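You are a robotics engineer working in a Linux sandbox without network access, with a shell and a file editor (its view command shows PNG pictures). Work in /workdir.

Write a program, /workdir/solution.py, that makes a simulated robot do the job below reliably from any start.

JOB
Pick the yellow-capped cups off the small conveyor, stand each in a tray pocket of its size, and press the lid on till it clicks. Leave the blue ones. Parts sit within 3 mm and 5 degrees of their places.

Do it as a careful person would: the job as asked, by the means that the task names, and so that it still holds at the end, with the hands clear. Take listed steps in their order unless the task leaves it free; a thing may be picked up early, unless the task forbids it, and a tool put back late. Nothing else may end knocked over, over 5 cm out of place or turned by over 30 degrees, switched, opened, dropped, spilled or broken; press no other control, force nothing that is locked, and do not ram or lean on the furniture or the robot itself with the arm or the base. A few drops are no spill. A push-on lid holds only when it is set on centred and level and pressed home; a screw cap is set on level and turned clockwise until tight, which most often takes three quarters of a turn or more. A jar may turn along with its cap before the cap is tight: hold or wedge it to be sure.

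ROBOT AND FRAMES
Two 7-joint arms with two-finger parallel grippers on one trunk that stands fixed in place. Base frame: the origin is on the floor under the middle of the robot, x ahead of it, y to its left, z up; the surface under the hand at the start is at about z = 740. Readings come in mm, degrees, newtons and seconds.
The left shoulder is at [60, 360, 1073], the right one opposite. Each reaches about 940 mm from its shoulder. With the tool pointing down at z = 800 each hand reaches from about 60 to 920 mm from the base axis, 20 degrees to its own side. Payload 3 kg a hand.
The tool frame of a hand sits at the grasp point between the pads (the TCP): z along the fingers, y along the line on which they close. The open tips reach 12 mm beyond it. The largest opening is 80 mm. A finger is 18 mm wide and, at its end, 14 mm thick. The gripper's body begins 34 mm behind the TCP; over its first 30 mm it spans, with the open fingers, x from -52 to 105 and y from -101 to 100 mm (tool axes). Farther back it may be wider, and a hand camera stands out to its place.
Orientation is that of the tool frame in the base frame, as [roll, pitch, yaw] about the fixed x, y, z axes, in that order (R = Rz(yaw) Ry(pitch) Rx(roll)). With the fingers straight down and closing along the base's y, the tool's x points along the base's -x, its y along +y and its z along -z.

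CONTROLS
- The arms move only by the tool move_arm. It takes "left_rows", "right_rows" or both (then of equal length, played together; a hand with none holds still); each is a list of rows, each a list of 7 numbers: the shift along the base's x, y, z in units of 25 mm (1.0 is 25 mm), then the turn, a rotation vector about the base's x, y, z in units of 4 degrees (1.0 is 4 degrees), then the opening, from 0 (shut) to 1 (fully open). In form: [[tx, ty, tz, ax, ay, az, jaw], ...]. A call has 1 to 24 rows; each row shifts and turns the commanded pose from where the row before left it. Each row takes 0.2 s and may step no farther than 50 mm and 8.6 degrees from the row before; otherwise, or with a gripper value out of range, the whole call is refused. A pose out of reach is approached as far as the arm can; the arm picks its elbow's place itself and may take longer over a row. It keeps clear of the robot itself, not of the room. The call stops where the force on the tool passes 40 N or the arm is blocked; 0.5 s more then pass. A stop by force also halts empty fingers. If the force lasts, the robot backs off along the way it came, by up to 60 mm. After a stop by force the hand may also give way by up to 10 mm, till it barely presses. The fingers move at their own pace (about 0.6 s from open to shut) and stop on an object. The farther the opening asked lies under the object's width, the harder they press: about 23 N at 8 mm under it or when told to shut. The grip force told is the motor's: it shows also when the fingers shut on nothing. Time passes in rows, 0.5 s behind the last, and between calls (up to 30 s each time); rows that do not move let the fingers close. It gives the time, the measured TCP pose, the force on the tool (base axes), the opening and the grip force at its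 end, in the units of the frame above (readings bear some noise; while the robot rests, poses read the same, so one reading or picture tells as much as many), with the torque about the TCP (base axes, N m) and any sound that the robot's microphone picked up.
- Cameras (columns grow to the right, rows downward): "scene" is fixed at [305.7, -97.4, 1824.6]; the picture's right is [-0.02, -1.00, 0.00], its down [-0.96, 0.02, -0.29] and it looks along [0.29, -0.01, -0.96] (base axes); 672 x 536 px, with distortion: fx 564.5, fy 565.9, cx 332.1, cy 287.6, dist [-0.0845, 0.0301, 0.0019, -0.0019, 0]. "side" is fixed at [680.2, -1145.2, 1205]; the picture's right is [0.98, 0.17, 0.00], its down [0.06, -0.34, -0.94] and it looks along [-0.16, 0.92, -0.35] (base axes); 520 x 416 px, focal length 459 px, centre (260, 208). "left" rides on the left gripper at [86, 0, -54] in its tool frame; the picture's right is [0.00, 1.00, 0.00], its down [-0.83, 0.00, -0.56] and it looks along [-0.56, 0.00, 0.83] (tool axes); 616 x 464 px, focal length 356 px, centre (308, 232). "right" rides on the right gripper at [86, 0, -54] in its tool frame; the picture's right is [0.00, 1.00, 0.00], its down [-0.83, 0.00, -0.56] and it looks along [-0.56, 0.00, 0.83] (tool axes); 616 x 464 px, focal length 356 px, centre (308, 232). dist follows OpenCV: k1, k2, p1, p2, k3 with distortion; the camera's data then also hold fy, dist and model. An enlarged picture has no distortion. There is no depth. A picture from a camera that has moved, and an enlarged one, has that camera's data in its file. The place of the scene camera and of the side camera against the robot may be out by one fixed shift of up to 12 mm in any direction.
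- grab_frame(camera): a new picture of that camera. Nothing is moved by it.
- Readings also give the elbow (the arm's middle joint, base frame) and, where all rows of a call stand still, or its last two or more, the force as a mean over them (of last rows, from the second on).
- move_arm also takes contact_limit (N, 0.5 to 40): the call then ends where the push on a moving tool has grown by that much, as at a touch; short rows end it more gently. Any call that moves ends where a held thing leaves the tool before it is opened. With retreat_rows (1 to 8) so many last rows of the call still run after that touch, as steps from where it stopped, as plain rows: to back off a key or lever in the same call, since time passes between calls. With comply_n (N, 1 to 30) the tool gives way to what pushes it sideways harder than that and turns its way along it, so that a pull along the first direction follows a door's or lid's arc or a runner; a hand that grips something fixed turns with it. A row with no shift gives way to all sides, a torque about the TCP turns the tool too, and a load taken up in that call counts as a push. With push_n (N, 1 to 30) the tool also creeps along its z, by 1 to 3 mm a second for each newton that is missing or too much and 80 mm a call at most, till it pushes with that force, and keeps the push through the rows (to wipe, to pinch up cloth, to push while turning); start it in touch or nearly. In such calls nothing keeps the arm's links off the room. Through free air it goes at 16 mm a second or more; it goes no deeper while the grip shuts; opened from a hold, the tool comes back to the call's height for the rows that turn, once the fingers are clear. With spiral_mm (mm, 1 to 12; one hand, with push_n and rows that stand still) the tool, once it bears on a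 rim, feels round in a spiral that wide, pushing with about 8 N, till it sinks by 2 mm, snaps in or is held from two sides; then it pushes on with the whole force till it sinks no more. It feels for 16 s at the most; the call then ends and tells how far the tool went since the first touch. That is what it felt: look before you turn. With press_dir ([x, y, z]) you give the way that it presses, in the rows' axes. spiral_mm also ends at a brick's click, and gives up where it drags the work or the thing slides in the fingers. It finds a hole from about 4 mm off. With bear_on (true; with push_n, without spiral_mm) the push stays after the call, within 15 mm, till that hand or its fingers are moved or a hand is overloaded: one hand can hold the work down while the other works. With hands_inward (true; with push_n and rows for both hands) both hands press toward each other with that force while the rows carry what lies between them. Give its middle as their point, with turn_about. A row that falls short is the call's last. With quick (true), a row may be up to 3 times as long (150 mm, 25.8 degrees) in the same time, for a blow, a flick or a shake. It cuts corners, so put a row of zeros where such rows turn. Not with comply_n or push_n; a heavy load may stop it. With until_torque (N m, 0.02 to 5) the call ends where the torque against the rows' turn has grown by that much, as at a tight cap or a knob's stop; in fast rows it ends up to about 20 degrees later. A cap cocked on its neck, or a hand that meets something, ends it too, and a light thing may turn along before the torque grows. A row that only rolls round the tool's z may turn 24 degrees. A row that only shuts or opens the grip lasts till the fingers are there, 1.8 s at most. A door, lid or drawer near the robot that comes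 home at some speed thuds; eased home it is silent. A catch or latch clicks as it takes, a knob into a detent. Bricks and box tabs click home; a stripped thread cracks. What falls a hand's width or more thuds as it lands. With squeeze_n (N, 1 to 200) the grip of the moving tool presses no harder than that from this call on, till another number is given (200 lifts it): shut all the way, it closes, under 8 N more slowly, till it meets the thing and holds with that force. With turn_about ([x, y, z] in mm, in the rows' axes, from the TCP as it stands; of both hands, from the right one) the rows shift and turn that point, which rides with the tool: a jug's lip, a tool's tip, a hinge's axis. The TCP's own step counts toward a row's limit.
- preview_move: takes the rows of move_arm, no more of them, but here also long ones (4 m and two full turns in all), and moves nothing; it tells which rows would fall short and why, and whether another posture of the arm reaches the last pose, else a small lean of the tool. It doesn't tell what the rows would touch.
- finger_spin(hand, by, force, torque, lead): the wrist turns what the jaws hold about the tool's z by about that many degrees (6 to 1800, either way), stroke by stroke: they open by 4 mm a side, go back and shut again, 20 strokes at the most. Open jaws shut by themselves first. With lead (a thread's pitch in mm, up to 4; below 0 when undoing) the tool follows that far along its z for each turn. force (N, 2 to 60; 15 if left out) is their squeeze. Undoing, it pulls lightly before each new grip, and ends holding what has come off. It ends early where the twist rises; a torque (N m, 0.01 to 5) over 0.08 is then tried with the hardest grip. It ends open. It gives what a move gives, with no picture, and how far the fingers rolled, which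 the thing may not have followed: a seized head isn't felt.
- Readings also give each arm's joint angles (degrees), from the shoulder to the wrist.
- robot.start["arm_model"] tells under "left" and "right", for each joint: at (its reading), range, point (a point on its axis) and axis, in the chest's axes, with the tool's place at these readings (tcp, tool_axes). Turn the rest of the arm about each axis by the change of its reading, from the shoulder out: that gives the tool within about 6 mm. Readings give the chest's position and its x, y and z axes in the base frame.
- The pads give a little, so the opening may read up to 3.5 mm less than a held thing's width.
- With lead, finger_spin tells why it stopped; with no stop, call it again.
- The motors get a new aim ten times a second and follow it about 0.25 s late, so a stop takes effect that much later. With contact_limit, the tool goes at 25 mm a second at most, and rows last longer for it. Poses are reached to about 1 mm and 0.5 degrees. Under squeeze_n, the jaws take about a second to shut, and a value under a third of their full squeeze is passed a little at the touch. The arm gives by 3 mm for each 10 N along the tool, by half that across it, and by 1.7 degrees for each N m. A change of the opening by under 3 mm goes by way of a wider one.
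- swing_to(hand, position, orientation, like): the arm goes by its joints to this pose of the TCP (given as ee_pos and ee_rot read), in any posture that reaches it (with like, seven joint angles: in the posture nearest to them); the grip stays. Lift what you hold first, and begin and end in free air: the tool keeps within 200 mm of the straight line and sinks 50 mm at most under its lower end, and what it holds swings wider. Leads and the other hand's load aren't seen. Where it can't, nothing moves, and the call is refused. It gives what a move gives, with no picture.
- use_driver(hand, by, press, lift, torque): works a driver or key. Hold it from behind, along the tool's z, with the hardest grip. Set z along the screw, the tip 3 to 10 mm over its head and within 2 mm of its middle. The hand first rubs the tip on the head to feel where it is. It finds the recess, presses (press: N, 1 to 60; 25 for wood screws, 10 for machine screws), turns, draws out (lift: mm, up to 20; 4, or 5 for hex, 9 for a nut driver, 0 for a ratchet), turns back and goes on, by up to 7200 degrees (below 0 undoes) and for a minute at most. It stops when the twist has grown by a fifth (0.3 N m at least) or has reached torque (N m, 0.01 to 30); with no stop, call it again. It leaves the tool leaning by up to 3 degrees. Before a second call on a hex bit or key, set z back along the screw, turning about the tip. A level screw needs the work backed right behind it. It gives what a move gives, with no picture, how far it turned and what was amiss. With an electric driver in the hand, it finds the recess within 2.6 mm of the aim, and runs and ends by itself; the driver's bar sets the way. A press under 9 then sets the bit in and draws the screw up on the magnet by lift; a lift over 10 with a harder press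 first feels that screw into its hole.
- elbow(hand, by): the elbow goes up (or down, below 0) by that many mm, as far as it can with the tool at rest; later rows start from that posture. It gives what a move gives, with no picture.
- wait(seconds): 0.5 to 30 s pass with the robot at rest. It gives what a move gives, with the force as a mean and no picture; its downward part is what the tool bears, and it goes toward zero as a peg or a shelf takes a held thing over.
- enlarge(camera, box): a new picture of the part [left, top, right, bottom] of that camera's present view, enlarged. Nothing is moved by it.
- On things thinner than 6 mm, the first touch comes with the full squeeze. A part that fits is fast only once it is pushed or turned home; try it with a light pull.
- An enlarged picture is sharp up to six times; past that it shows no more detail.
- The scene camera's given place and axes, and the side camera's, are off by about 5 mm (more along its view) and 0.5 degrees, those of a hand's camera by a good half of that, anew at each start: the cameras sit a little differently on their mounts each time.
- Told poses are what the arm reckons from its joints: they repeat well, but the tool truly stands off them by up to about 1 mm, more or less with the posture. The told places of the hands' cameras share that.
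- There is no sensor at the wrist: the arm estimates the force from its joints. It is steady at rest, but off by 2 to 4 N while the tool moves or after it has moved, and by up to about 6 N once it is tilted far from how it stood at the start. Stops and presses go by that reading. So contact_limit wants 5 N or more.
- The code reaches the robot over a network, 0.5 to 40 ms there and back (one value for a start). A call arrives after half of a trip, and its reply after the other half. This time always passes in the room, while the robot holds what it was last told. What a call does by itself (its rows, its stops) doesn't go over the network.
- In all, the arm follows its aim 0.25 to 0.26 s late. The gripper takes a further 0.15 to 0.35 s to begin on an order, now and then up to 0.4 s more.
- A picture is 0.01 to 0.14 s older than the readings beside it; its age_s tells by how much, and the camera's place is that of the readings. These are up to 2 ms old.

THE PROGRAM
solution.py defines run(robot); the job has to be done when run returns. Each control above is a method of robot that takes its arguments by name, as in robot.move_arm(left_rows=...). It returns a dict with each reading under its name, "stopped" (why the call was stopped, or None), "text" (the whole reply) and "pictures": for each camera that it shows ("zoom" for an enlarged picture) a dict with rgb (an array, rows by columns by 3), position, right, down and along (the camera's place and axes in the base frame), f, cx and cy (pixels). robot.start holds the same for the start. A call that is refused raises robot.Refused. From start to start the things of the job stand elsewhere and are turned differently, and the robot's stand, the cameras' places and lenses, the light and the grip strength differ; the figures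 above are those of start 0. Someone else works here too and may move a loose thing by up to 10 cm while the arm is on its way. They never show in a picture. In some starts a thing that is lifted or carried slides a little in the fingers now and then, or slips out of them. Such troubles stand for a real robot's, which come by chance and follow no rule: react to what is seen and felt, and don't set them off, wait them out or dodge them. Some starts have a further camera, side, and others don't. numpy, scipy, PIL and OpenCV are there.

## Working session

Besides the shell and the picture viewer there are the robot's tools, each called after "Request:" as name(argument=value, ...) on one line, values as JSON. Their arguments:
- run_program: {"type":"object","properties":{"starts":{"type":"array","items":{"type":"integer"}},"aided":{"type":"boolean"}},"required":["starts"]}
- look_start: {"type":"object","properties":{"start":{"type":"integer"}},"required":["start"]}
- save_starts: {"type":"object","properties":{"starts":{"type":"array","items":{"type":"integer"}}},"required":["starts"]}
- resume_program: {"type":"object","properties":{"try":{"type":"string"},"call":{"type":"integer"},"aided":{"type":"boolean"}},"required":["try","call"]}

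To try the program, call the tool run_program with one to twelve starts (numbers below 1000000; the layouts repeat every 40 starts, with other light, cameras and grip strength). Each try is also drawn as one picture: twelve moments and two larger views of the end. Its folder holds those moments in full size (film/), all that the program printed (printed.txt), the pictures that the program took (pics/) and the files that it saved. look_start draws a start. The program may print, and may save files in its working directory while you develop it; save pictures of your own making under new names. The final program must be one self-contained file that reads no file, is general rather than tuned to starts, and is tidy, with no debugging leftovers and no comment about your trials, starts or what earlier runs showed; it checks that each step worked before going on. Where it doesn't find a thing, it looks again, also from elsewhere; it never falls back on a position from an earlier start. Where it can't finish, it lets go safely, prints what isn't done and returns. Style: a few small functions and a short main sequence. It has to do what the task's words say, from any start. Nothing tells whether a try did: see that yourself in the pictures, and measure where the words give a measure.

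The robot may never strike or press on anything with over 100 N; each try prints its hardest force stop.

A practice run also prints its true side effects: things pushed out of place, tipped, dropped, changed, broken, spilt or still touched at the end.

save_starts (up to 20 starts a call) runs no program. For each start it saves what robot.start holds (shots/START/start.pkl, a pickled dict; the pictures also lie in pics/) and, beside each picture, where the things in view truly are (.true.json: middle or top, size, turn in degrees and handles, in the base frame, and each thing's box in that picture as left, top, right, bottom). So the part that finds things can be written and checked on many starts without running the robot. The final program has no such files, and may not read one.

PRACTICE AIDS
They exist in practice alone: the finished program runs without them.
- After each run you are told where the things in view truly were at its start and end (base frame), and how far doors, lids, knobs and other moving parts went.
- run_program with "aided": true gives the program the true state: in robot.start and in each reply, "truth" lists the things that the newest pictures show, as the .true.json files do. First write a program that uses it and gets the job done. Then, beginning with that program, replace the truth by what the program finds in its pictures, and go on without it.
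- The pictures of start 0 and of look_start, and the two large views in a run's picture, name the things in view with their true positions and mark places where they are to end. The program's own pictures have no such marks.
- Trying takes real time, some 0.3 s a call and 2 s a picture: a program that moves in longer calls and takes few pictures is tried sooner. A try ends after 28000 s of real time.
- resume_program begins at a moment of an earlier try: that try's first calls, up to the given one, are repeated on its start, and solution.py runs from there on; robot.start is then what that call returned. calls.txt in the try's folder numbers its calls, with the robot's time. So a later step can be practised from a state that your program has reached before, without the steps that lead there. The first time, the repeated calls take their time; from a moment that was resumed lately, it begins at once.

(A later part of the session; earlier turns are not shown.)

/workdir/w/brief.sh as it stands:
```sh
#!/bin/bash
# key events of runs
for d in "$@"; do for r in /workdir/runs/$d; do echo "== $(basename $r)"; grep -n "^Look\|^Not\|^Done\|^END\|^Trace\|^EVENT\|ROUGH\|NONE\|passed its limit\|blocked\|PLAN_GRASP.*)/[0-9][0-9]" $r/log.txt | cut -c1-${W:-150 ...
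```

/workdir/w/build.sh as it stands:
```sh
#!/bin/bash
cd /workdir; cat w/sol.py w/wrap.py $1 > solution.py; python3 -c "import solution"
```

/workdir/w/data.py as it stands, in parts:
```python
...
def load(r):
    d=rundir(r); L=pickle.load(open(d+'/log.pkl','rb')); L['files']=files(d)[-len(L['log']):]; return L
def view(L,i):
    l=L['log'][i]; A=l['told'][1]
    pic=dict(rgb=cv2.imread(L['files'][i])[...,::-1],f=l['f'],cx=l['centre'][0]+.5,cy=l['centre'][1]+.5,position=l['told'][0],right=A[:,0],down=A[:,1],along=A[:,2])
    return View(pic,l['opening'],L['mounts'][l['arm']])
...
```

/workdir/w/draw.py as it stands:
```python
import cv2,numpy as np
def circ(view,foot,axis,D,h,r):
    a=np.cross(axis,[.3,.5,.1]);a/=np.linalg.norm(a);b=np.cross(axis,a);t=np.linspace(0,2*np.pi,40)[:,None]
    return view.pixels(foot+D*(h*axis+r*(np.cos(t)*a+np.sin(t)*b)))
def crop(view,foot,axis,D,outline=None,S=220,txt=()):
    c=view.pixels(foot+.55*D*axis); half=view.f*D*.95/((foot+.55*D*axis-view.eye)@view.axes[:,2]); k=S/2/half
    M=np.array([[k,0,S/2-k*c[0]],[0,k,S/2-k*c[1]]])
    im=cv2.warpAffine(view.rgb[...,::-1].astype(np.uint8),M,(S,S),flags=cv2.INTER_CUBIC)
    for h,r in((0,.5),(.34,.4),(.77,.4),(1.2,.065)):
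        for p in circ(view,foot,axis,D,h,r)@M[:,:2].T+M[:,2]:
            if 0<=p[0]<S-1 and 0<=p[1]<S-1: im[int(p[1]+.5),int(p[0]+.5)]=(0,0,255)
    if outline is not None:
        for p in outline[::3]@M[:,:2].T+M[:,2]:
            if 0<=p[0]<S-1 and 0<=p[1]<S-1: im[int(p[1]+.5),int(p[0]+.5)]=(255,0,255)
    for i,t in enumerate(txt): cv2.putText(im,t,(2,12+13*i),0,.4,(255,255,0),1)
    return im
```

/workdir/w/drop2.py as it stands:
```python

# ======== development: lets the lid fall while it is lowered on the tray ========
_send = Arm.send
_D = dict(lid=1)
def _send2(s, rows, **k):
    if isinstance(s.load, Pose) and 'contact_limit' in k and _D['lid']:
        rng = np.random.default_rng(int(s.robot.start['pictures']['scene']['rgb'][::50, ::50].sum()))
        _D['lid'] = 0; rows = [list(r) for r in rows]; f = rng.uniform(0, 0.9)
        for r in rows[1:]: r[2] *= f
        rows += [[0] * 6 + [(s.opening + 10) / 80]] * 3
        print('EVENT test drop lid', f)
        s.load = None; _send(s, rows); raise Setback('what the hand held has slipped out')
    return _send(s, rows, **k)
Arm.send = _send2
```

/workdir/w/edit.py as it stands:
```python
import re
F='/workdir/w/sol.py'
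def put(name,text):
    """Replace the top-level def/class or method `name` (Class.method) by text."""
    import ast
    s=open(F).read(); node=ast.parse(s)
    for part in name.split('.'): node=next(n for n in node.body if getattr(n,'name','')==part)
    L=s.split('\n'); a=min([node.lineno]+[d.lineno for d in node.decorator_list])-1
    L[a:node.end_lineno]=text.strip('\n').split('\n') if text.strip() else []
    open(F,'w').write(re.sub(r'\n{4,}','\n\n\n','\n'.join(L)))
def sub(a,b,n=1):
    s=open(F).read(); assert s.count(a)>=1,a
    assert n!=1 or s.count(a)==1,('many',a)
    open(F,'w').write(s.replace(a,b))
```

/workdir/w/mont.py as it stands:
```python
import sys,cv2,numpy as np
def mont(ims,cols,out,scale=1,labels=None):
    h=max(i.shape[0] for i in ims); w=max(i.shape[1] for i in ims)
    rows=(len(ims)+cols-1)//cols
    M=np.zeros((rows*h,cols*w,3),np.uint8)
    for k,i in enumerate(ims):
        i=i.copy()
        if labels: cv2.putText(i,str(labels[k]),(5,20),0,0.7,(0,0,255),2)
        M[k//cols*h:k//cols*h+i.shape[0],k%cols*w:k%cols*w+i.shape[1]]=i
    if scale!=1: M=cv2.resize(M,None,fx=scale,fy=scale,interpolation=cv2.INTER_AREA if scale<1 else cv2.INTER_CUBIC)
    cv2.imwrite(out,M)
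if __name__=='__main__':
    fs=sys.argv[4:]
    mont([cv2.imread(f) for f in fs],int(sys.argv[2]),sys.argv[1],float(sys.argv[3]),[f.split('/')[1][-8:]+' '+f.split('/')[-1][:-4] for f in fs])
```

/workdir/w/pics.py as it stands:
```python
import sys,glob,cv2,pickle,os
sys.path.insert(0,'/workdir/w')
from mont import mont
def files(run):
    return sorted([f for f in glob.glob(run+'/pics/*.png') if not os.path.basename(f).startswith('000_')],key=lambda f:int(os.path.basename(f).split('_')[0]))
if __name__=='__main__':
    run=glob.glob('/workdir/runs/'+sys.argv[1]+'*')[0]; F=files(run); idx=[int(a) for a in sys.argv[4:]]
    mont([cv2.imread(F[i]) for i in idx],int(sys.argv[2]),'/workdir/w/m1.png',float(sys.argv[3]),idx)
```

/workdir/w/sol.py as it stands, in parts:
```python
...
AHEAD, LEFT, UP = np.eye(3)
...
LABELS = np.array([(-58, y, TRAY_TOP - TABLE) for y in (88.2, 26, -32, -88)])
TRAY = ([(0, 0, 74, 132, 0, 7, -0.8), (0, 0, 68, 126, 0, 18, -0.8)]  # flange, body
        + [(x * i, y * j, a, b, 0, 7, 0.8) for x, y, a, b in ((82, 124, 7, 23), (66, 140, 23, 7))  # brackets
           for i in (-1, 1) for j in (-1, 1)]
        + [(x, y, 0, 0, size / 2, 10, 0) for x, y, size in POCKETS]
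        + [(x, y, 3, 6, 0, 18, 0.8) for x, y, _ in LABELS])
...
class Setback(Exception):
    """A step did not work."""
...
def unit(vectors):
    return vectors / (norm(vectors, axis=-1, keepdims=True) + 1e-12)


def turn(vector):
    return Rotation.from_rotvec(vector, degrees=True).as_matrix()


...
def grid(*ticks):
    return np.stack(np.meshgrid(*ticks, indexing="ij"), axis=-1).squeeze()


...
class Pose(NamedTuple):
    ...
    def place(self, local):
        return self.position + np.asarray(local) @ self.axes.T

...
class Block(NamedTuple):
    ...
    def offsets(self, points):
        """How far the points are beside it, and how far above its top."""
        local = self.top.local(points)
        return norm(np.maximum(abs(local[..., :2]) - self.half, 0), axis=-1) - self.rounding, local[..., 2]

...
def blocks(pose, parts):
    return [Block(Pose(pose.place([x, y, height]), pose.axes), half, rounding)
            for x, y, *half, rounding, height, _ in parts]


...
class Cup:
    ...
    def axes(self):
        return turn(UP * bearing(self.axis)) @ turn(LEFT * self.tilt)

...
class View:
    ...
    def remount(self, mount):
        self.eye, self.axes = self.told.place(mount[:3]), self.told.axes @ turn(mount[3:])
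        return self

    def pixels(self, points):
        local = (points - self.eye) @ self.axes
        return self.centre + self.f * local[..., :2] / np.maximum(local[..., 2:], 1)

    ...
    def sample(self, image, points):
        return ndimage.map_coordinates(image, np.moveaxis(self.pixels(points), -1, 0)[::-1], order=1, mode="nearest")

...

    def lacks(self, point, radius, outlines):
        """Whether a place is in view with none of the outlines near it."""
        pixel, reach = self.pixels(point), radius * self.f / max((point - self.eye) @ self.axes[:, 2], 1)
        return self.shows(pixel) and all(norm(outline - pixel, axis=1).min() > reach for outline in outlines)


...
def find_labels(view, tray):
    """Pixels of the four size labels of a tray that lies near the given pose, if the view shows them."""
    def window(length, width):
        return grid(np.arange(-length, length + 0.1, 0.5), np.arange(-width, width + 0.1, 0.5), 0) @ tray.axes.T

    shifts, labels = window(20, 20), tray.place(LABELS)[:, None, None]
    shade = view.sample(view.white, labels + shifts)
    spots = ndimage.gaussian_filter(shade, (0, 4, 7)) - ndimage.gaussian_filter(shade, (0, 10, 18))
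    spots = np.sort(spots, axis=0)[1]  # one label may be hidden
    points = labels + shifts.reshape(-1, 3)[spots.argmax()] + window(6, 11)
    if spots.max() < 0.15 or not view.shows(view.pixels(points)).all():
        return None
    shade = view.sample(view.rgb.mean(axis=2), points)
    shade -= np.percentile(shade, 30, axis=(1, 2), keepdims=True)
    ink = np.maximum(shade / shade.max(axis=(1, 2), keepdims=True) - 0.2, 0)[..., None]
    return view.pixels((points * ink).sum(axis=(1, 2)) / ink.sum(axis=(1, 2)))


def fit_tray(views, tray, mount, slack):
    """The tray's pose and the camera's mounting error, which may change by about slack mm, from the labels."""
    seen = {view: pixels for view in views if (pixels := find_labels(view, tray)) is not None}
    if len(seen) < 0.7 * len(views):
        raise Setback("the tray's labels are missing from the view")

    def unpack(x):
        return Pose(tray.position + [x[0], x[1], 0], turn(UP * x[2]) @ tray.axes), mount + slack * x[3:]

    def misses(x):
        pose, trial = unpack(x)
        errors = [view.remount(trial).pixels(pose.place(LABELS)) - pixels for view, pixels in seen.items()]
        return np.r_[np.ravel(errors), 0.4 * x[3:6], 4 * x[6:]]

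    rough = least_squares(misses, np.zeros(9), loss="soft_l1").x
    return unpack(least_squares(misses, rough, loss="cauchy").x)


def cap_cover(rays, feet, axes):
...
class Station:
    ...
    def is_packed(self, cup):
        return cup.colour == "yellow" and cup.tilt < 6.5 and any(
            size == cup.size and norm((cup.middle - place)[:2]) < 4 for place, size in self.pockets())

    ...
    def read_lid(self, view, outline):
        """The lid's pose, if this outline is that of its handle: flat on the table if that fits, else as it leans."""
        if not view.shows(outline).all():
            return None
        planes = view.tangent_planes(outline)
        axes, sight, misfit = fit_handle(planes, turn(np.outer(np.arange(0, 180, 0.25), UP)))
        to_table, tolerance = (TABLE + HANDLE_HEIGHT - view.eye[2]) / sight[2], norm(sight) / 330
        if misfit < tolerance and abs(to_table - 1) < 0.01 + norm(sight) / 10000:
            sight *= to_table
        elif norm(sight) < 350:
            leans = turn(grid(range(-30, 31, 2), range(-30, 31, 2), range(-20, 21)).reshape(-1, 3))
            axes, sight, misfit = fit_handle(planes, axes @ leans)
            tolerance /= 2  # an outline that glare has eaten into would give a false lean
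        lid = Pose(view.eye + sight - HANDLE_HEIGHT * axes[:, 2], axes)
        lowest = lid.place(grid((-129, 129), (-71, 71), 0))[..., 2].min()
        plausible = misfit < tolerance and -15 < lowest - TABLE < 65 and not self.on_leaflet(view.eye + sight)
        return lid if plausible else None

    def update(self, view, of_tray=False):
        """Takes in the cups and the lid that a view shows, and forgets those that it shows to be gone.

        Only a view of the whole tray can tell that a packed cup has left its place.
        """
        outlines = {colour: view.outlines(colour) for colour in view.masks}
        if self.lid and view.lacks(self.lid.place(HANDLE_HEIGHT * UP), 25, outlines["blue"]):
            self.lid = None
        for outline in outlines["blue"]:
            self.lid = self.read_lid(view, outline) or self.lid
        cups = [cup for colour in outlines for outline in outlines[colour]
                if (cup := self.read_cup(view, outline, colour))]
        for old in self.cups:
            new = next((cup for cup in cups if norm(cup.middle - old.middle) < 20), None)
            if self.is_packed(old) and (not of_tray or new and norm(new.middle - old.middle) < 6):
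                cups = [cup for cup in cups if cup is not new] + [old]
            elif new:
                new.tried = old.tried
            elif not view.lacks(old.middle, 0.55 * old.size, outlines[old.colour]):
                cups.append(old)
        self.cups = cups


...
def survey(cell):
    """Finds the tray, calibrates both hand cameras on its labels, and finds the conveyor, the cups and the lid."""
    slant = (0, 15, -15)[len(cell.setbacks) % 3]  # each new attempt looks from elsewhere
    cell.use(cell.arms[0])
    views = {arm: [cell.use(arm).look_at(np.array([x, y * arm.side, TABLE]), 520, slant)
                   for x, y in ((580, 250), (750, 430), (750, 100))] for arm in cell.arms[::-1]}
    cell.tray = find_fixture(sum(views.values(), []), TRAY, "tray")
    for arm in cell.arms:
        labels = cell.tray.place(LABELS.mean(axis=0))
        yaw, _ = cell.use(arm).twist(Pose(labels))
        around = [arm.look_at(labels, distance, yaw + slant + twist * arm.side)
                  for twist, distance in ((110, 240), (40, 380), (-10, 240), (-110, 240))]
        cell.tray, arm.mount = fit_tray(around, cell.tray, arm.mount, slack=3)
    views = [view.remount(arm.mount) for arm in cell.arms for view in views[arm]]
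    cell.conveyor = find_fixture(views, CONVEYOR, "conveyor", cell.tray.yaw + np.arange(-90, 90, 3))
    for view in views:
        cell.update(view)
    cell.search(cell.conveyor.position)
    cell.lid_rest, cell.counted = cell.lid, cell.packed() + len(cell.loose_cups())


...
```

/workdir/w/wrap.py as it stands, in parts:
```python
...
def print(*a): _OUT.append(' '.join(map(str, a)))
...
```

```bash
cd /workdir; nproc; export OMP_NUM_THREADS=1; cat > w/t14.py <<'EOF'
from data import *
import os
from multiprocessing import Pool
def one(d):
    out=[]
    n,s=os.path.basename(d).split('_start')
    if int(n)<12 or not os.path.exists(d+'/log.pkl'): return out
    L=load(f'{int(n)}.{s}')
    if not L['tray']: return out
    tray=Pose(*L['tray'])
    if s=='41': tray=Pose(np.array([565.9,-71.8,740]),turn(UP*-.11)); L['mounts']={k:np.zeros(6) for k in L['mounts']}
    for i,l in enumerate(L['log'][:110]):
        if not (l['tag']=='inspect_tray' or l['tag']=='survey' and i%14>=6): continue
        v=view(L,i)
        W=grid(np.arange(-40,40.1,.5),np.arange(-40,40.1,.5),0)@tray.axes.T+tray.place(LABELS)[:,None,None]
        out.append((n,s,i,l['tag'],v.sample(v.white,W).astype(np.float32),v.sample(v.rgb.min(axis=2),W).astype(np.float32)))
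    return out
R=sum(Pool(6).map(one,sorted(glob.glob('/workdir/runs/0[12]*'))),[])
pickle.dump(R,open('/tmp/lab.pkl','wb')); print(len(R))
EOF
python3 w/t14.py; cat > w/t15.py <<'EOF'
import pickle,numpy as np
from scipy import ndimage as N
from multiprocessing import Pool
np.set_printoptions(precision=2,suppress=True,linewidth=200)
R=pickle.load(open('/tmp/lab.pkl','rb'))
c=lambda a:a[:,40:121,40:121]
G=N.gaussian_filter
dog=lambda w:G(w,(0,4,7))-G(w,(0,10,18))
V=dict(old=lambda w,l:dog(c(w)),
 wide=lambda w,l:c(dog(w)),
 top17=lambda w,l:G(N.white_tophat(c(w),(1,17,17)),(0,4,7)),
 top17w=lambda w,l:c(G(N.white_tophat(w,(1,17,17)),(0,4,7))),
 top13wd=lambda w,l:c(dog(N.white_tophat(w,(1,13,13)))),
 top17wd=lambda w,l:c(dog(N.white_tophat(w,(1,17,17)))),
 top17d=lambda w,l:dog(N.white_tophat(c(w),(1,17,17))),
 ltop13=lambda w,l:G(N.white_tophat(c(l),(1,13,13)),(0,4,7)),
 ltop13d=lambda w,l:dog(N.white_tophat(c(l),(1,13,13))),
 ltop13wd=lambda w,l:c(dog(N.white_tophat(l,(1,13,13)))),
 ltop17wd=lambda w,l:c(dog(N.white_tophat(l,(1,17,17)))))
x,y=np.mgrid[-20:20.1:.5,-20:20.1:.5]
def one(r):
    o=[]
    for f in V.values():
        s=np.sort(f(r[4],r[5]),axis=0)[1]; near=np.where((abs(x)<6)&(abs(y)<6),s,-99); k=np.unravel_index(near.argmax(),s.shape)
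        o.append((near.max(),s[(abs(x-x[k])>7)|(abs(y-y[k])>12)].max()))
    return o
A=np.array(Pool(6).map(one,R))
for j,k in enumerate(V):
    q=A[:,j,1]/A[:,j,0]; w=np.argsort(-q)[:4]
    print(k,'true',np.percentile(A[:,j,0],[0,1,5,50]),'ratio',np.percentile(q,[50,90,99,100]),[R[i][:3] for i in w])
EOF
python3 w/t15.py; sed -n 205,226p runs/022_start45/log.txt | cut -c1-200; sed -n 248,296p runs/022_start45/log.txt | cut -c1-170
```

```text
2
894
old true [0.3  0.39 0.45 0.65] ratio [0.51 0.68 0.95 1.32] [('022', '41', 41), ('022', '41', 27), ('012', '19', 13), ('022', '41', 13)]
wide true [0.31 0.39 0.45 0.65] ratio [0.4  0.83 0.97 1.05] [('015', '24', 57), ('015', '24', 60), ('020', '26', 52), ('015', '24', 51)]
top17 true [0.26 0.36 0.47 0.81] ratio [0.53 0.81 1.12 1.32] [('022', '45', 12), ('020', '29', 12), ('014', '17', 13), ('013', '11', 27)]
top17w true [0.26 0.36 0.47 0.81] ratio [0.16 0.9  1.12 1.43] [('017', '22', 7), ('017', '22', 12), ('020', '26', 52), ('013', '11', 53)]
top13wd true [0.08 0.09 0.12 0.31] ratio [0.17 0.82 1.25 1.97] [('017', '22', 7), ('022', '45', 49), ('014', '17', 33), ('022', '45', 39)]
top17wd true [0.17 0.24 0.3  0.53] ratio [0.11 0.68 0.83 1.24] [('017', '22', 7), ('017', '22', 12), ('013', '11', 47), ('020', '26', 52)]
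top17d true [0.17 0.24 0.3  0.53] ratio [0.41 0.6  0.94 1.25] [('022', '45', 12), ('014', '20', 13), ('022', '45', 13), ('020', '26', 13)]
ltop13 true [26.7  33.34 50.66 97.55] ratio [0.2  0.47 0.66 0.85] [('022', '45', 49), ('022', '45', 30), ('022', '45', 39), ('022', '45', 33)]
ltop13d true [15.5  19.73 31.22 63.98] ratio [0.17 0.35 0.52 0.64] [('022', '45', 49), ('022', '45', 30), ('022', '45', 33), ('022', '45', 39)]
ltop13wd true [15.52 19.74 31.23 63.98] ratio [0.08 0.47 0.68 0.89] [('017', '22', 7), ('022', '45', 49), ('013', '11', 47), ('022', '45', 39)]
ltop17wd true [37.   43.92 56.72 72.99] ratio [0.06 0.54 0.66 0.7 ] [('022', '45', 36), ('013', '11', 47), ('022', '45', 49), ('014', '18', 39)]
  #185 t288 r 1  [831.9, -386.5, 855.7] [178.4, 4.5, 170.3] F [1.5, -1.7, -0.5] op 20.8  
  #187 t292 r 13  [588.4, -207.0, 838.8] [179.9, -0.1, 150.2] F [1.3, -3.2, 2.1] op 20.8  
  #188 t294 r 2 {'contact_limit': 8} [588.9, -206.7, 795.9] [179.9, -0.1, 150.2] F [0.9, -2.2, -0.1] op 20.8  
  #189 PIC 38 seat_cup
MEASURE_HOLD 28 change [ 0.4  0.  -1. ] lean 0.0->0.0 [true small ye d=[-0.5  0.5 -0.3] tilt 2 yaw 141.0] (0.6s)
  #190 t296 r 2 {'contact_limit': 8} [589.5, -207.2, 778.6] [-180.0, -0.1, 149.7] F [-0.4, -3.1, 0.1] op 20.8 stopped in row 2 (right hand): the force on the tool changed by as much as was asked; the 
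  #191 t314 r 4 {'push_n': 8, 'spiral_mm': 5, 'press_dir': [0, 0, -1]} [586.3, -205.8, 771.9] [-179.9, 0.4, 154.0] F [0.2, -5.9, 8.4] op 20.8  
  #192 t316 r 1  [586.5, -205.8, 772.0] [-179.9, 0.3, 154.0] F [1.4, -2.3, -2.0] op 32.0  
  #193 t317 r 4  [585.6, -204.2, 896.2] [-179.9, 0.4, 154.0] F [1.8, -4.5, 0.6] op 32.0  
  #194 t318 r 1  [585.2, -204.2, 900.5] [-179.9, 0.3, 154.0] F [-0.4, 0.6, -1.8] op 32.0  
  #195 t319 r 4  [570.7, -119.3, 911.6] [-179.9, 0.1, -179.7] F [1.4, -2.5, 1.8] op 79.5  
  #196 PIC 39 inspect_tray
FIT_TRAY [ 613.9 -118.1  740. ] 0.16  (0.0s)
   seen y28(643,-202,771)/15 b28(792,-114,819)/9 | loose 1 missing 1 lid [524.4 187.7 740. ] 6.0
PLAN_GRASP y28(643,-202,771)/15 az -31 right yaw -31 lean 0 at [ 0.  -0.   7.6] op 33 [true small ye d=[-4.9  3.4  5.7] tilt 0 yaw 63.0] (1.0s)
  #199 t322 r 6  [644.7, -203.2, 900.2] [-180.0, -15.3, 148.6] F [-0.8, 0.3, -1.7] op 79.5  
  #200 PIC 40 look_closely
   seen y28(647,-205,766)* | loose 0 missing 0 lid [524.4 187.7 740. ] 6.0
PLAN_GRASP y28(647,-205,766) az 0 right yaw -30 lean 0 at [0.  0.  7.6] op 33 [true small ye d=[-0.9  1.1  0.5] tilt 0 yaw 63.0] (0.9s)
  #203 t325 r 3  [646.4, -204.9, 899.8] [179.6, 0.1, 150.0] F [0.6, -1.2, -0.6] op 33.0  
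  #204 t331 r 4 {'contact_limit': 8} [647.1, -204.6, 773.8] [-179.9, 0.2, 150.0] F [0.1, -1.0, 0.5] op 33.0  
  #205 t332 r 1  [647.1, -204.7, 774.1] [-179.9, 0.2, 150.0] F [0.5, -0.3, 0.9] op 20.8  
EVENT test drop lid 0.2660232281329407
EVENT moved clear lid [615.0, -118.0, 864.0] [613.0, -119.0, 790.0] tilt 0 t 359.9
  #224 t360 r 6  [614.2, -118.5, 870.2] [-180.0, 0.0, -89.0] F [1.5, -2.8, -1.0] op 27.7  
Looking again: what the hand held has slipped out.
  #225 t362 r 5  [614.2, -118.5, 870.2] [-180.0, 0.0, -89.0] F [1.0, -3.4, -0.6] op 0.0  
  #226 t363 r 1  [614.6, -118.7, 899.7] [-179.8, 0.1, -89.0] F [1.1, -1.2, -0.3] op 0.0  
  #227 t366 r 12  [531.9, -118.5, 964.2] [-180.0, 0.1, -179.9] F [1.4, -2.4, 2.0] op 79.9  
  #228 PIC 45 recover
   seen b28(793,-114,819)/9 | loose 0 missing 0 lid [ 619.6 -117.9  740. ] 90.3
  #229 t369 r 12  [619.1, -139.1, 918.7] [-180.0, -0.3, -89.5] F [0.6, -0.7, 0.4] op 79.9  
  #230 PIC 46 pick_lid
   seen  | loose 0 missing 0 
  #231 t372 r 9  [639.4, -124.6, 919.2] [-179.7, 0.2, -19.8] F [0.5, -2.7, -0.6] op 79.9  
  #232 PIC 47 pick_lid
   seen  | loose 0 missing 0 lid [ 610.2 -115.5  746.4] 89.0
  #233 t374 r 10  [614.2, -118.1, 900.0] [177.6, 2.0, -91.5] F [1.8, -1.4, -1.0] op 39.9  
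  #234 t378 r 3 {'contact_limit': 8} [613.2, -119.1, 826.7] [178.3, 1.9, -90.7] F [0.6, -1.5, 1.0] op 39.9  
  #235 t379 r 1  [613.5, -119.1, 826.8] [178.6, 1.9, -90.6] F [0.6, -2.2, 1.0] op 18.2  
  #236 t380 r 1  [613.0, -118.2, 856.4] [177.5, 1.8, -91.0] F [1.3, -1.6, -2.0] op 17.8  
  #237 t384 r 17  [523.6, 187.7, 886.2] [179.9, 0.2, -173.5] F [1.8, -1.9, -1.4] op 17.8  
  #238 t387 r 2 {'contact_limit': 8} [524.8, 188.9, 820.7] [180.0, 0.7, -174.7] F [-1.9, -3.8, 1.2] op 17.8  
  #239 t389 r 1  [524.7, 188.7, 820.8] [180.0, 0.7, -174.7] F [2.1, -1.6, 1.4] op 28.7  
  #240 t390 r 2  [524.9, 187.4, 898.2] [-179.7, 0.1, -174.7] F [0.4, -3.0, -1.4] op 28.7  
  #241 t391 r 3  [442.8, 187.1, 964.8] [179.8, -0.2, -179.6] F [-0.1, -1.4, -0.6] op 79.5  
  #242 PIC 48 put_down
   seen  | loose 0 missing 0 lid [524.4 189.8 740. ] 5.5
  #243 t395 r 9  [571.0, -116.6, 912.3] [180.0, 0.0, -179.5] F [0.0, -3.2, -1.1] op 79.5  
  #244 PIC 49 inspect_tray
FIT_TRAY [ 613.9 -118.2  740. ] 0.25  (0.0s)
   seen b28(795,-113,818)/5 | loose 0 missing 0 lid [524.4 189.8 740. ] 5.5
  #245 t398 r 8  [504.5, 186.9, 918.4] [180.0, 0.0, -174.8] F [-0.2, -1.6, 1.6] op 79.5  
  #246 PIC 50 pick_lid
   seen  | loose 0 missing 0 lid [524.4 189.6 740. ] 5.5
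  #247 t401 r 1  [523.1, 189.9, 900.0] [179.9, 0.1, -174.3] F [0.2, -0.8, 0.0] op 39.6  
  #248 t404 r 3 {'contact_limit': 8} [524.9, 190.2, 820.5] [179.9, 0.1, -174.3] F [1.0, -2.9, 0.2] op 39.6  
  #249 t405 r 1  [524.9, 190.1, 820.6] [180.0, 0.1, -174.8] F [1.1, -2.2, 0.8] op 17.8  
  #250 t407 r 1  [523.5, 190.4, 850.7] [180.0, -0.1, -174.2] F [-0.1, -3.3, -1.9] op 17.8  
  #251 t411 r 17  [614.3, -119.0, 901.5] [-179.9, -0.1, -90.4] F [2.0, -4.2, -1.0] op 17.8  
  #252 PIC 51 handle_offset
  #253 t415 r 3 {'contact_limit': 8} [614.0, -118.8, 828.0] [180.0, 0.0, -89.6] F [1.1, -2.8, 1.0] op 17.8 stopped in row 3 (right hand): the force on the tool changed by
  #254 t418 r 10 {'push_n': 22} [614.4, -118.8, 826.7] [-179.9, 0.1, -89.4] F [-5.4, -2.5, 18.1] op 17.8  snap
  #255 t421 r 1  [614.8, -119.8, 826.6] [180.0, 0.1, -89.3] F [0.8, -1.3, -0.4] op 28.7  
  #256 t422 r 2  [613.8, -119.2, 889.8] [-179.9, 0.1, -89.3] F [1.7, -3.4, -1.6] op 28.7  
  #257 t422 r 1  [613.8, -119.5, 899.7] [180.0, 0.1, -89.3] F [2.0, -2.6, -1.0] op 28.7  
  #258 t425 r 12  [593.6, -118.2, 931.5] [179.9, -0.1, -179.8] F [1.4, -3.2, -0.9] op 79.5  
  #259 PIC 52 close_tray
   seen b28(795,-114,818)/4 | loose 0 missing 0 lid [ 613.5 -118.3  746.3] 90.8
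Done: the cups are packed and the lid has clicked.
  #260 t429 r 15  [329.1, -621.1, 1033.3] [179.7, 0.0, -179.6] F [-0.7, -0.2, 0.3] op 79.5  
```

```bash
cd /workdir; export OMP_NUM_THREADS=1; python3 - <<'EOF'
s=open('w/t15.py').read()
a=s.index('V=dict('); b=s.index('x,y=np.mgrid')
s=s[:a]+'''V=dict(ltop15d=lambda w,l:dog(N.white_tophat(c(l),(1,15,15))),
 ltop17d=lambda w,l:dog(N.white_tophat(c(l),(1,17,17))),
 ltop17n=lambda w,l:dog(N.white_tophat(c(l),(1,17,17),mode='nearest')),
 ltop17c=lambda w,l:(lambda t:G(t,(0,4,7),mode='constant')-G(t,(0,10,18)))(N.white_tophat(c(l),(1,17,17))),
 ltop17g=lambda w,l:G(N.white_tophat(c(l),(1,17,17)),(0,4,7),mode='constant'),
 ltop19c=lambda w,l:(lambda t:G(t,(0,4,7),mode='constant')-G(t,(0,10,18)))(N.white_tophat(c(l),(1,19,19))))
'''+s[b:].replace('Pool(6)','Pool(2)')
open('w/t15.py','w').write(s)
EOF
python3 w/t15.py
```

```text
ltop15d true [25.79 31.87 44.22 70.48] ratio [0.17 0.37 0.49 0.57] [('013', '11', 44), ('017', '22', 7), ('022', '45', 33), ('022', '45', 36)]
ltop17d true [36.98 43.95 56.67 72.98] ratio [0.18 0.4  0.52 0.56] [('013', '11', 44), ('022', '45', 36), ('020', '27', 51), ('017', '22', 7)]
ltop17n true [36.98 43.95 56.67 72.98] ratio [0.18 0.4  0.52 0.56] [('013', '11', 44), ('022', '45', 36), ('020', '27', 51), ('017', '22', 7)]
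ltop17c true [36.98 43.95 56.67 72.98] ratio [0.06 0.3  0.46 0.56] [('013', '11', 44), ('020', '27', 51), ('015', '24', 57), ('020', '29', 35)]
ltop17g true [ 55.78  66.48  86.73 110.59] ratio [0.15 0.48 0.68 0.78] [('020', '27', 51), ('015', '24', 57), ('021', '40', 53), ('015', '24', 51)]
ltop19c true [46.21 52.39 60.33 74.29] ratio [0.07 0.34 0.48 0.57] [('015', '24', 57), ('020', '27', 51), ('013', '11', 44), ('015', '24', 51)]
```

```bash
cd /workdir/w; cat > e3.py <<'EOF'
from edit import *
sub('''    shade = view.sample(view.white, labels + shifts)
    spots = ndimage.gaussian_filter(shade, (0, 4, 7)) - ndimage.gaussian_filter(shade, (0, 10, 18))
''','''    strokes = ndimage.white_tophat(view.sample(view.rgb.min(axis=2), labels + shifts), (1, 19, 19))
    spots = ndimage.gaussian_filter(strokes, (0, 4, 7), mode="constant") - ndimage.gaussian_filter(strokes, (0, 10, 18))
''')
sub('spots.max() < 0.15 or','spots.max() < 18 or')
put('fit_tray','''
def fit_tray(views, tray, mount, slack):
    """The tray's pose and the camera's mounting error, which may change by about slack mm, from the labels."""
    def unpack(x):
        return Pose(tray.position + [x[0], x[1], 0], turn(UP * x[2]) @ tray.axes), mount + slack * x[3:]

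    def misses(x):
        pose, trial = unpack(x)
        errors = [view.remount(trial).pixels(pose.place(LABELS)) - pixels for view, pixels in seen.items()]
        return np.r_[np.ravel(errors), 0.4 * x[3:6], 4 * x[6:]]

    seen = {view: pixels for view in views if (pixels := find_labels(view.remount(mount), tray)) is not None}
    fit = least_squares(misses, least_squares(misses, np.zeros(9), loss="soft_l1").x, loss="cauchy")
    agreeing = (norm(fit.fun[:-6].reshape(-1, 2), axis=1) < 2).sum()
    if agreeing < 0.7 * len(LABELS) * len(views) or norm(fit.x[:2]) > 12:
        raise Setback("the tray's labels could not be made out")
    return unpack(fit.x)
''')
sub('fit_tray(around, cell.tray, arm.mount, slack=3)','fit_tray(around, cell.tray, np.zeros(6), slack=3)')
sub('''        if misfit < tolerance and abs(to_table - 1) < 0.01 + norm(sight) / 10000:
''','''        beside_tray = blocks(self.tray, TRAY)[0].offsets(view.eye + sight)[0] > 0
        if beside_tray and misfit < tolerance and abs(to_table - 1) < 0.01 + norm(sight) / 10000:
''')
sub('''            if self.is_packed(old) and (not of_tray or new and norm(new.middle - old.middle) < 6):
''','''            if self.is_packed(old) and (not of_tray or new and view.apart(new.middle, old.middle) < 5):
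''')
sub('''    def lacks(self, point, radius, outlines):
''','''    def apart(self, point, other):
        """The distance between two places, in which the uncertain part along the line of sight counts a third."""
        sight = unit(point - self.eye)
        return norm(point - other - 2 / 3 * sight * (sight @ (point - other)))

    def lacks(self, point, radius, outlines):
''')
EOF
python3 e3.py; cd ..; awk 'length>120{print FILENAME": "FNR": "length}' w/sol.py; export OMP_NUM_THREADS=1; cat > w/t16.py <<'EOF'
from data import *
import os
from multiprocessing import Pool
def res(V,t,m):
    out=[]
    for v in V:
        p=find_labels(v.remount(m),t); out.append(np.full(4,99.) if p is None else norm(p-v.pixels(t.place(LABELS)),axis=1))
    return np.array(out)
def one(d):
    out=[]
    n,s=os.path.basename(d).split('_start')
    if int(n)<12 or 16<=int(n)<=19 or not os.path.exists(d+'/log.pkl'): return out
    L=load(f'{int(n)}.{s}')
    T=[t for l in L['log'][:10] for t in l['truth'] if 'pocket tray' in t['name']][0]
    rng=np.random.default_rng(int(s))
    tray=Pose(np.r_[T['centre'][:2]+rng.normal(0,3,2),740],turn(UP*(T['yaw']+90+rng.normal()*.7)))
    for arm,I in(('left',range(6,10)),('right',range(10,14))):
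        V=[view(L,i) for i in I]
        try: t,m=fit_tray(V,tray,np.zeros(6),3); out.append(('S',n,s,arm,res(V,t,m).max(),norm(t.position[:2]-T['centre'][:2]),abs(m-L['mounts'][arm]).max())); L['mounts'][arm]=m
        except Setback as e: print(n,s,arm,e)
    for i,l in enumerate(L['log'][:100]):
        if l['tag']=='inspect_tray':
            V=[view(L,i)]
            try: t2,m=fit_tray(V,t,L['mounts'][l['arm']],0); out.append(('I',n,s,i,res(V,t2,m).max(),norm(t2.position-t.position),abs(t2.yaw-t.yaw))); t=t2
            except Setback as e: print(n,s,i,e,res(V,t,L['mounts'][l['arm']]))
    return out
R=sum(Pool(2).map(one,sorted(glob.glob('/workdir/runs/0[12]*'))),[])
for k in 'SI':
    Q=[r for r in R if r[0]==k]; A=np.array([r[4:] for r in Q]); print(k,len(Q)); print(np.percentile(A,[50,90,99,100],axis=0)); print([Q[i][1:4] for i in A.argmax(0)])
EOF
python3 w/t16.py
```

```text
S 70
[[0.54 1.17 0.03]
 [0.9  2.15 1.79]
 [1.82 3.06 4.73]
 [1.89 3.31 9.13]]
[('015', '24', 'right'), ('015', '24', 'left'), ('022', '41', 'right')]
I 488
[[0.32 0.54 0.06]
 [0.74 1.57 0.27]
 [1.5  2.84 0.66]
 [6.97 3.3  1.18]]
[('020', '25', 26), ('021', '59', 61), ('021', '59', 61)]
```

```bash
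cd /workdir; export OMP_NUM_THREADS=1; w/build.sh w/drop2.py; echo built
```

```text
built
```

Request:
run_program(starts=[41,45,46,47], aided=true)

```text
start 41: the program ran to its end; ended at 415 s after 236 calls; force stops 0; side effects: none; picture: runs/023_start41/film.png
truly, at the start (base frame, mm): large yellow-capped cup middle [758.0, 272.0, 828.0], turned -91.0 degrees; large yellow-capped cup middle [729.0, -190.0, 828.0], turned -53.0 degrees; medium yellow-capped cup middle [756.0, 206.0, 823.0], turned -15.0 degrees; medium yellow-capped cup middle [761.0, 72.0, 823.0], turned 20.0 degrees; medium yellow-capped cup middle [742.0, -1.0, 823.0], turned 79.0 degrees; medium yellow-capped cup middle [761.0, -335.0, 823.0], turned 72.0 degrees; small yellow-capped cup middle [708.0, -122.0, 819.0], turned -47.0 degrees; small yellow-capped cup middle [766.0, -125.0, 819.0], turned 163.0 degrees; clear lid middle [541.0, 185.0, 783.0], turned -173.0 degrees; small blue-capped cup middle [747.0, -65.0, 819.0], turned -70.0 degrees; large blue-capped cup middle [757.0, -260.0, 828.0], turned -50.0 degrees; black pocket tray middle [565.0, -70.0, 749.0], turned -90.0 degrees; medium blue-capped cup middle [749.0, 130.0, 823.0], turned -90.0 degrees; cup kit leaflet middle [934.0, 4.0, 873.0], turned -84.0 degrees
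truly, at the end (base frame, mm): large yellow-capped cup middle [540.0, 16.0, 776.0], turned -31.0 degrees; large yellow-capped cup middle [599.0, 17.0, 776.0], turned -56.0 degrees; medium yellow-capped cup middle [540.0, -104.0, 771.0], turned -15.0 degrees; medium yellow-capped cup middle [599.0, -103.0, 771.0], turned 19.0 degrees; medium yellow-capped cup middle [599.0, -45.0, 771.0], turned 49.0 degrees; medium yellow-capped cup middle [540.0, -46.0, 771.0], turned 147.0 degrees; small yellow-capped cup middle [539.0, -160.0, 767.0], turned -46.0 degrees; small yellow-capped cup middle [599.0, -159.0, 767.0], turned 162.0 degrees; clear lid middle [565.0, -72.0, 789.0], turned 90.0 degrees; scrap tray middle [570.0, -760.0, 757.0], turned -90.0 degrees
Done: the cups are packed and the lid has clicked.
END t 414.7 calls 236 pics 51

start 45: the program ran to its end; ended at 350 s after 229 calls; force stops 0; side effects: none; picture: runs/023_start45/film.png
truly, at the start (base frame, mm): large yellow-capped cup middle [801.0, 172.0, 828.0], turned 36.0 degrees; large yellow-capped cup middle [779.0, -240.0, 828.0], turned -53.0 degrees; medium yellow-capped cup middle [796.0, 17.0, 823.0], turned -115.0 degrees; medium yellow-capped cup middle [779.0, -49.0, 823.0], turned 66.0 degrees; medium yellow-capped cup middle [809.0, -175.0, 823.0], turned 58.0 degrees; medium yellow-capped cup middle [771.0, -438.0, 823.0], turned 101.0 degrees; small yellow-capped cup middle [751.0, -159.0, 821.0], turned 67.0 degrees; small yellow-capped cup middle [832.0, -386.0, 820.0], turned 162.0 degrees; clear lid middle [525.0, 187.0, 783.0], turned -174.0 degrees; large blue-capped cup middle [807.0, -310.0, 828.0], turned -50.0 degrees; medium blue-capped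 cup middle [799.0, 80.0, 823.0], turned -90.0 degrees; small blue-capped cup middle [797.0, -115.0, 819.0], turned -70.0 degrees; black pocket tray middle [615.0, -120.0, 749.0], turned -90.0 degrees; cup kit leaflet middle [979.0, -169.0, 873.0], turned -88.0 degrees
truly, at the end (base frame, mm): large yellow-capped cup middle [590.0, -31.0, 776.0], turned 35.0 degrees; large yellow-capped cup middle [650.0, -31.0, 776.0], turned -53.0 degrees; medium yellow-capped cup middle [590.0, -152.0, 771.0], turned -110.0 degrees; medium yellow-capped cup middle [650.0, -93.0, 771.0], turned -6.0 degrees; medium yellow-capped cup middle [589.0, -93.0, 771.0], turned 103.0 degrees; medium yellow-capped cup middle [650.0, -151.0, 771.0], turned 101.0 degrees; small yellow-capped cup middle [590.0, -208.0, 767.0], turned 73.0 degrees; small yellow-capped cup middle [650.0, -207.0, 767.0], turned 141.0 degrees; clear lid middle [616.0, -119.0, 789.0], turned -90.0 degrees; scrap tray middle [620.0, -810.0, 757.0], turned -90.0 degrees
Done: the cups are packed and the lid has clicked.
END t 349.9 calls 229 pics 50

start 46: the program ran to its end; ended at 344 s after 213 calls; force stops 0; side effects: none; picture: runs/023_start46/film.png
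truly, at the start (base frame, mm): large yellow-capped cup middle [734.0, 163.0, 828.0], turned -13.0 degrees; large yellow-capped cup middle [747.0, -279.0, 828.0], turned -56.0 degrees; medium yellow-capped cup middle [758.0, 83.0, 823.0], turned -3.0 degrees; medium yellow-capped cup middle [789.0, -101.0, 826.0], turned -142.0 degrees; medium yellow-capped cup middle [783.0, -215.0, 825.0], turned 179.0 degrees; medium yellow-capped cup middle [750.0, -426.0, 823.0], turned 90.0 degrees; small yellow-capped cup middle [722.0, -67.0, 819.0], turned 152.0 degrees; small yellow-capped cup middle [774.0, -492.0, 819.0], turned -151.0 degrees; clear lid middle [541.0, 165.0, 783.0], turned 77.0 degrees; medium blue-capped cup middle [749.0, 30.0, 823.0], turned -90.0 degrees; scrap tray middle [570.0, -860.0, 757.0], turned -90.0 degrees
truly, at the end (base frame, mm): large yellow-capped cup middle [539.0, -84.0, 776.0], turned -8.0 degrees; large yellow-capped cup middle [600.0, -84.0, 776.0], turned -57.0 degrees; medium yellow-capped cup middle [540.0, -204.0, 771.0], turned -33.0 degrees; medium yellow-capped cup middle [599.0, -203.0, 771.0], turned -146.0 degrees; medium yellow-capped cup middle [599.0, -146.0, 771.0], turned 145.0 degrees; medium yellow-capped cup middle [540.0, -145.0, 771.0], turned 105.0 degrees; small yellow-capped cup middle [599.0, -259.0, 767.0], turned 152.0 degrees; small yellow-capped cup middle [538.0, -259.0, 767.0], turned 179.0 degrees; clear lid middle [565.0, -171.0, 789.0], turned 90.0 degrees; scrap tray middle [570.0, -860.0, 757.0], turned -90.0 degrees
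Done: the cups are packed and the lid has clicked.
END t 344.3 calls 213 pics 44

start 47: the program ran to its end; ended at 357 s after 219 calls; force stops 0; side effects: none; picture: runs/023_start47/film.png
truly, at the start (base frame, mm): large yellow-capped cup middle [767.0, 210.0, 828.0], turned 93.0 degrees; large yellow-capped cup middle [729.0, -240.0, 828.0], turned -53.0 degrees; medium yellow-capped cup middle [757.0, 145.0, 823.0], turned -46.0 degrees; medium yellow-capped cup middle [760.0, 15.0, 823.0], turned 21.0 degrees; medium yellow-capped cup middle [763.0, -175.0, 823.0], turned 63.0 degrees; medium yellow-capped cup middle [766.0, -56.0, 823.0], turned -73.0 degrees; small yellow-capped cup middle [707.0, -48.0, 820.0], turned -158.0 degrees; small yellow-capped cup middle [719.0, -484.0, 819.0], turned -14.0 degrees; clear lid middle [475.0, 202.0, 783.0], turned -40.0 degrees; large blue-capped cup middle [757.0, -310.0, 828.0], turned -50.0 degrees; small blue-capped cup middle [747.0, -115.0, 819.0], turned -70.0 degrees; black pocket tray middle [565.0, -120.0, 749.0], turned -90.0 degrees; medium blue-capped cup middle [749.0, 80.0, 823.0], turned -90.0 degrees; cup kit leaflet middle [919.0, -82.0, 873.0], turned -87.0 degrees
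truly, at the end (base frame, mm): large yellow-capped cup middle [541.0, -31.0, 776.0], turned 69.0 degrees; large yellow-capped cup middle [601.0, -32.0, 776.0], turned -53.0 degrees; medium yellow-capped cup middle [541.0, -150.0, 771.0], turned -43.0 degrees; medium yellow-capped cup middle [601.0, -151.0, 771.0], turned 16.0 degrees; medium yellow-capped cup middle [601.0, -93.0, 771.0], turned 33.0 degrees; medium yellow-capped cup middle [541.0, -92.0, 771.0], turned -29.0 degrees; small yellow-capped cup middle [541.0, -207.0, 767.0], turned 177.0 degrees; small yellow-capped cup middle [601.0, -206.0, 767.0], turned -13.0 degrees; clear lid middle [566.0, -119.0, 789.0], turned -90.0 degrees; scrap tray middle [570.0, -810.0, 757.0], turned -90.0 degrees
Done: the cups are packed and the lid has clicked.
END t 356.9 calls 219 pics 45
```

```bash
cd /workdir; export OMP_NUM_THREADS=1; W=120 w/brief.sh '023*' | grep -v PLAN_GRASP; grep -c " pop" runs/023*/log.txt; w/build.sh; echo built
```

```text
== 023_start41
56:Looking again: a cup is not as it was seen before.
254:EVENT test drop lid 0.0073722297895782
255:EVENT moved clear lid [566.0, -72.0, 865.0] [564.0, -71.0, 790.0] tilt 0 t 385.8
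257:Looking again: what the hand held has slipped out.
273:Done: the cups are packed and the lid has clicked.
275:END t 414.7 calls 236 pics 51
== 023_start45
126:Looking again: a cup is not as it was seen before.
245:EVENT test drop lid 0.2660232281329407
246:EVENT moved clear lid [618.0, -118.0, 865.0] [616.0, -120.0, 790.0] tilt 0 t 323.4
248:Looking again: what the hand held has slipped out.
264:Done: the cups are packed and the lid has clicked.
266:END t 349.9 calls 229 pics 50
== 023_start46
222:EVENT test drop lid 0.4621020856020766
223:EVENT moved clear lid [565.0, -169.0, 865.0] [566.0, -171.0, 790.0] tilt 0 t 317.5
225:Looking again: what the hand held has slipped out.
241:Done: the cups are packed and the lid has clicked.
243:END t 344.3 calls 213 pics 44
== 023_start47
230:EVENT test drop lid 0.4831958534387181
231:EVENT moved clear lid [568.0, -117.0, 864.0] [566.0, -119.0, 790.0] tilt 0 t 328.3
233:Looking again: what the hand held has slipped out.
249:Done: the cups are packed and the lid has clicked.
251:END t 356.9 calls 219 pics 45
runs/023_start41/log.txt:0
runs/023_start45/log.txt:0
runs/023_start46/log.txt:0
runs/023_start47/log.txt:0
built
```

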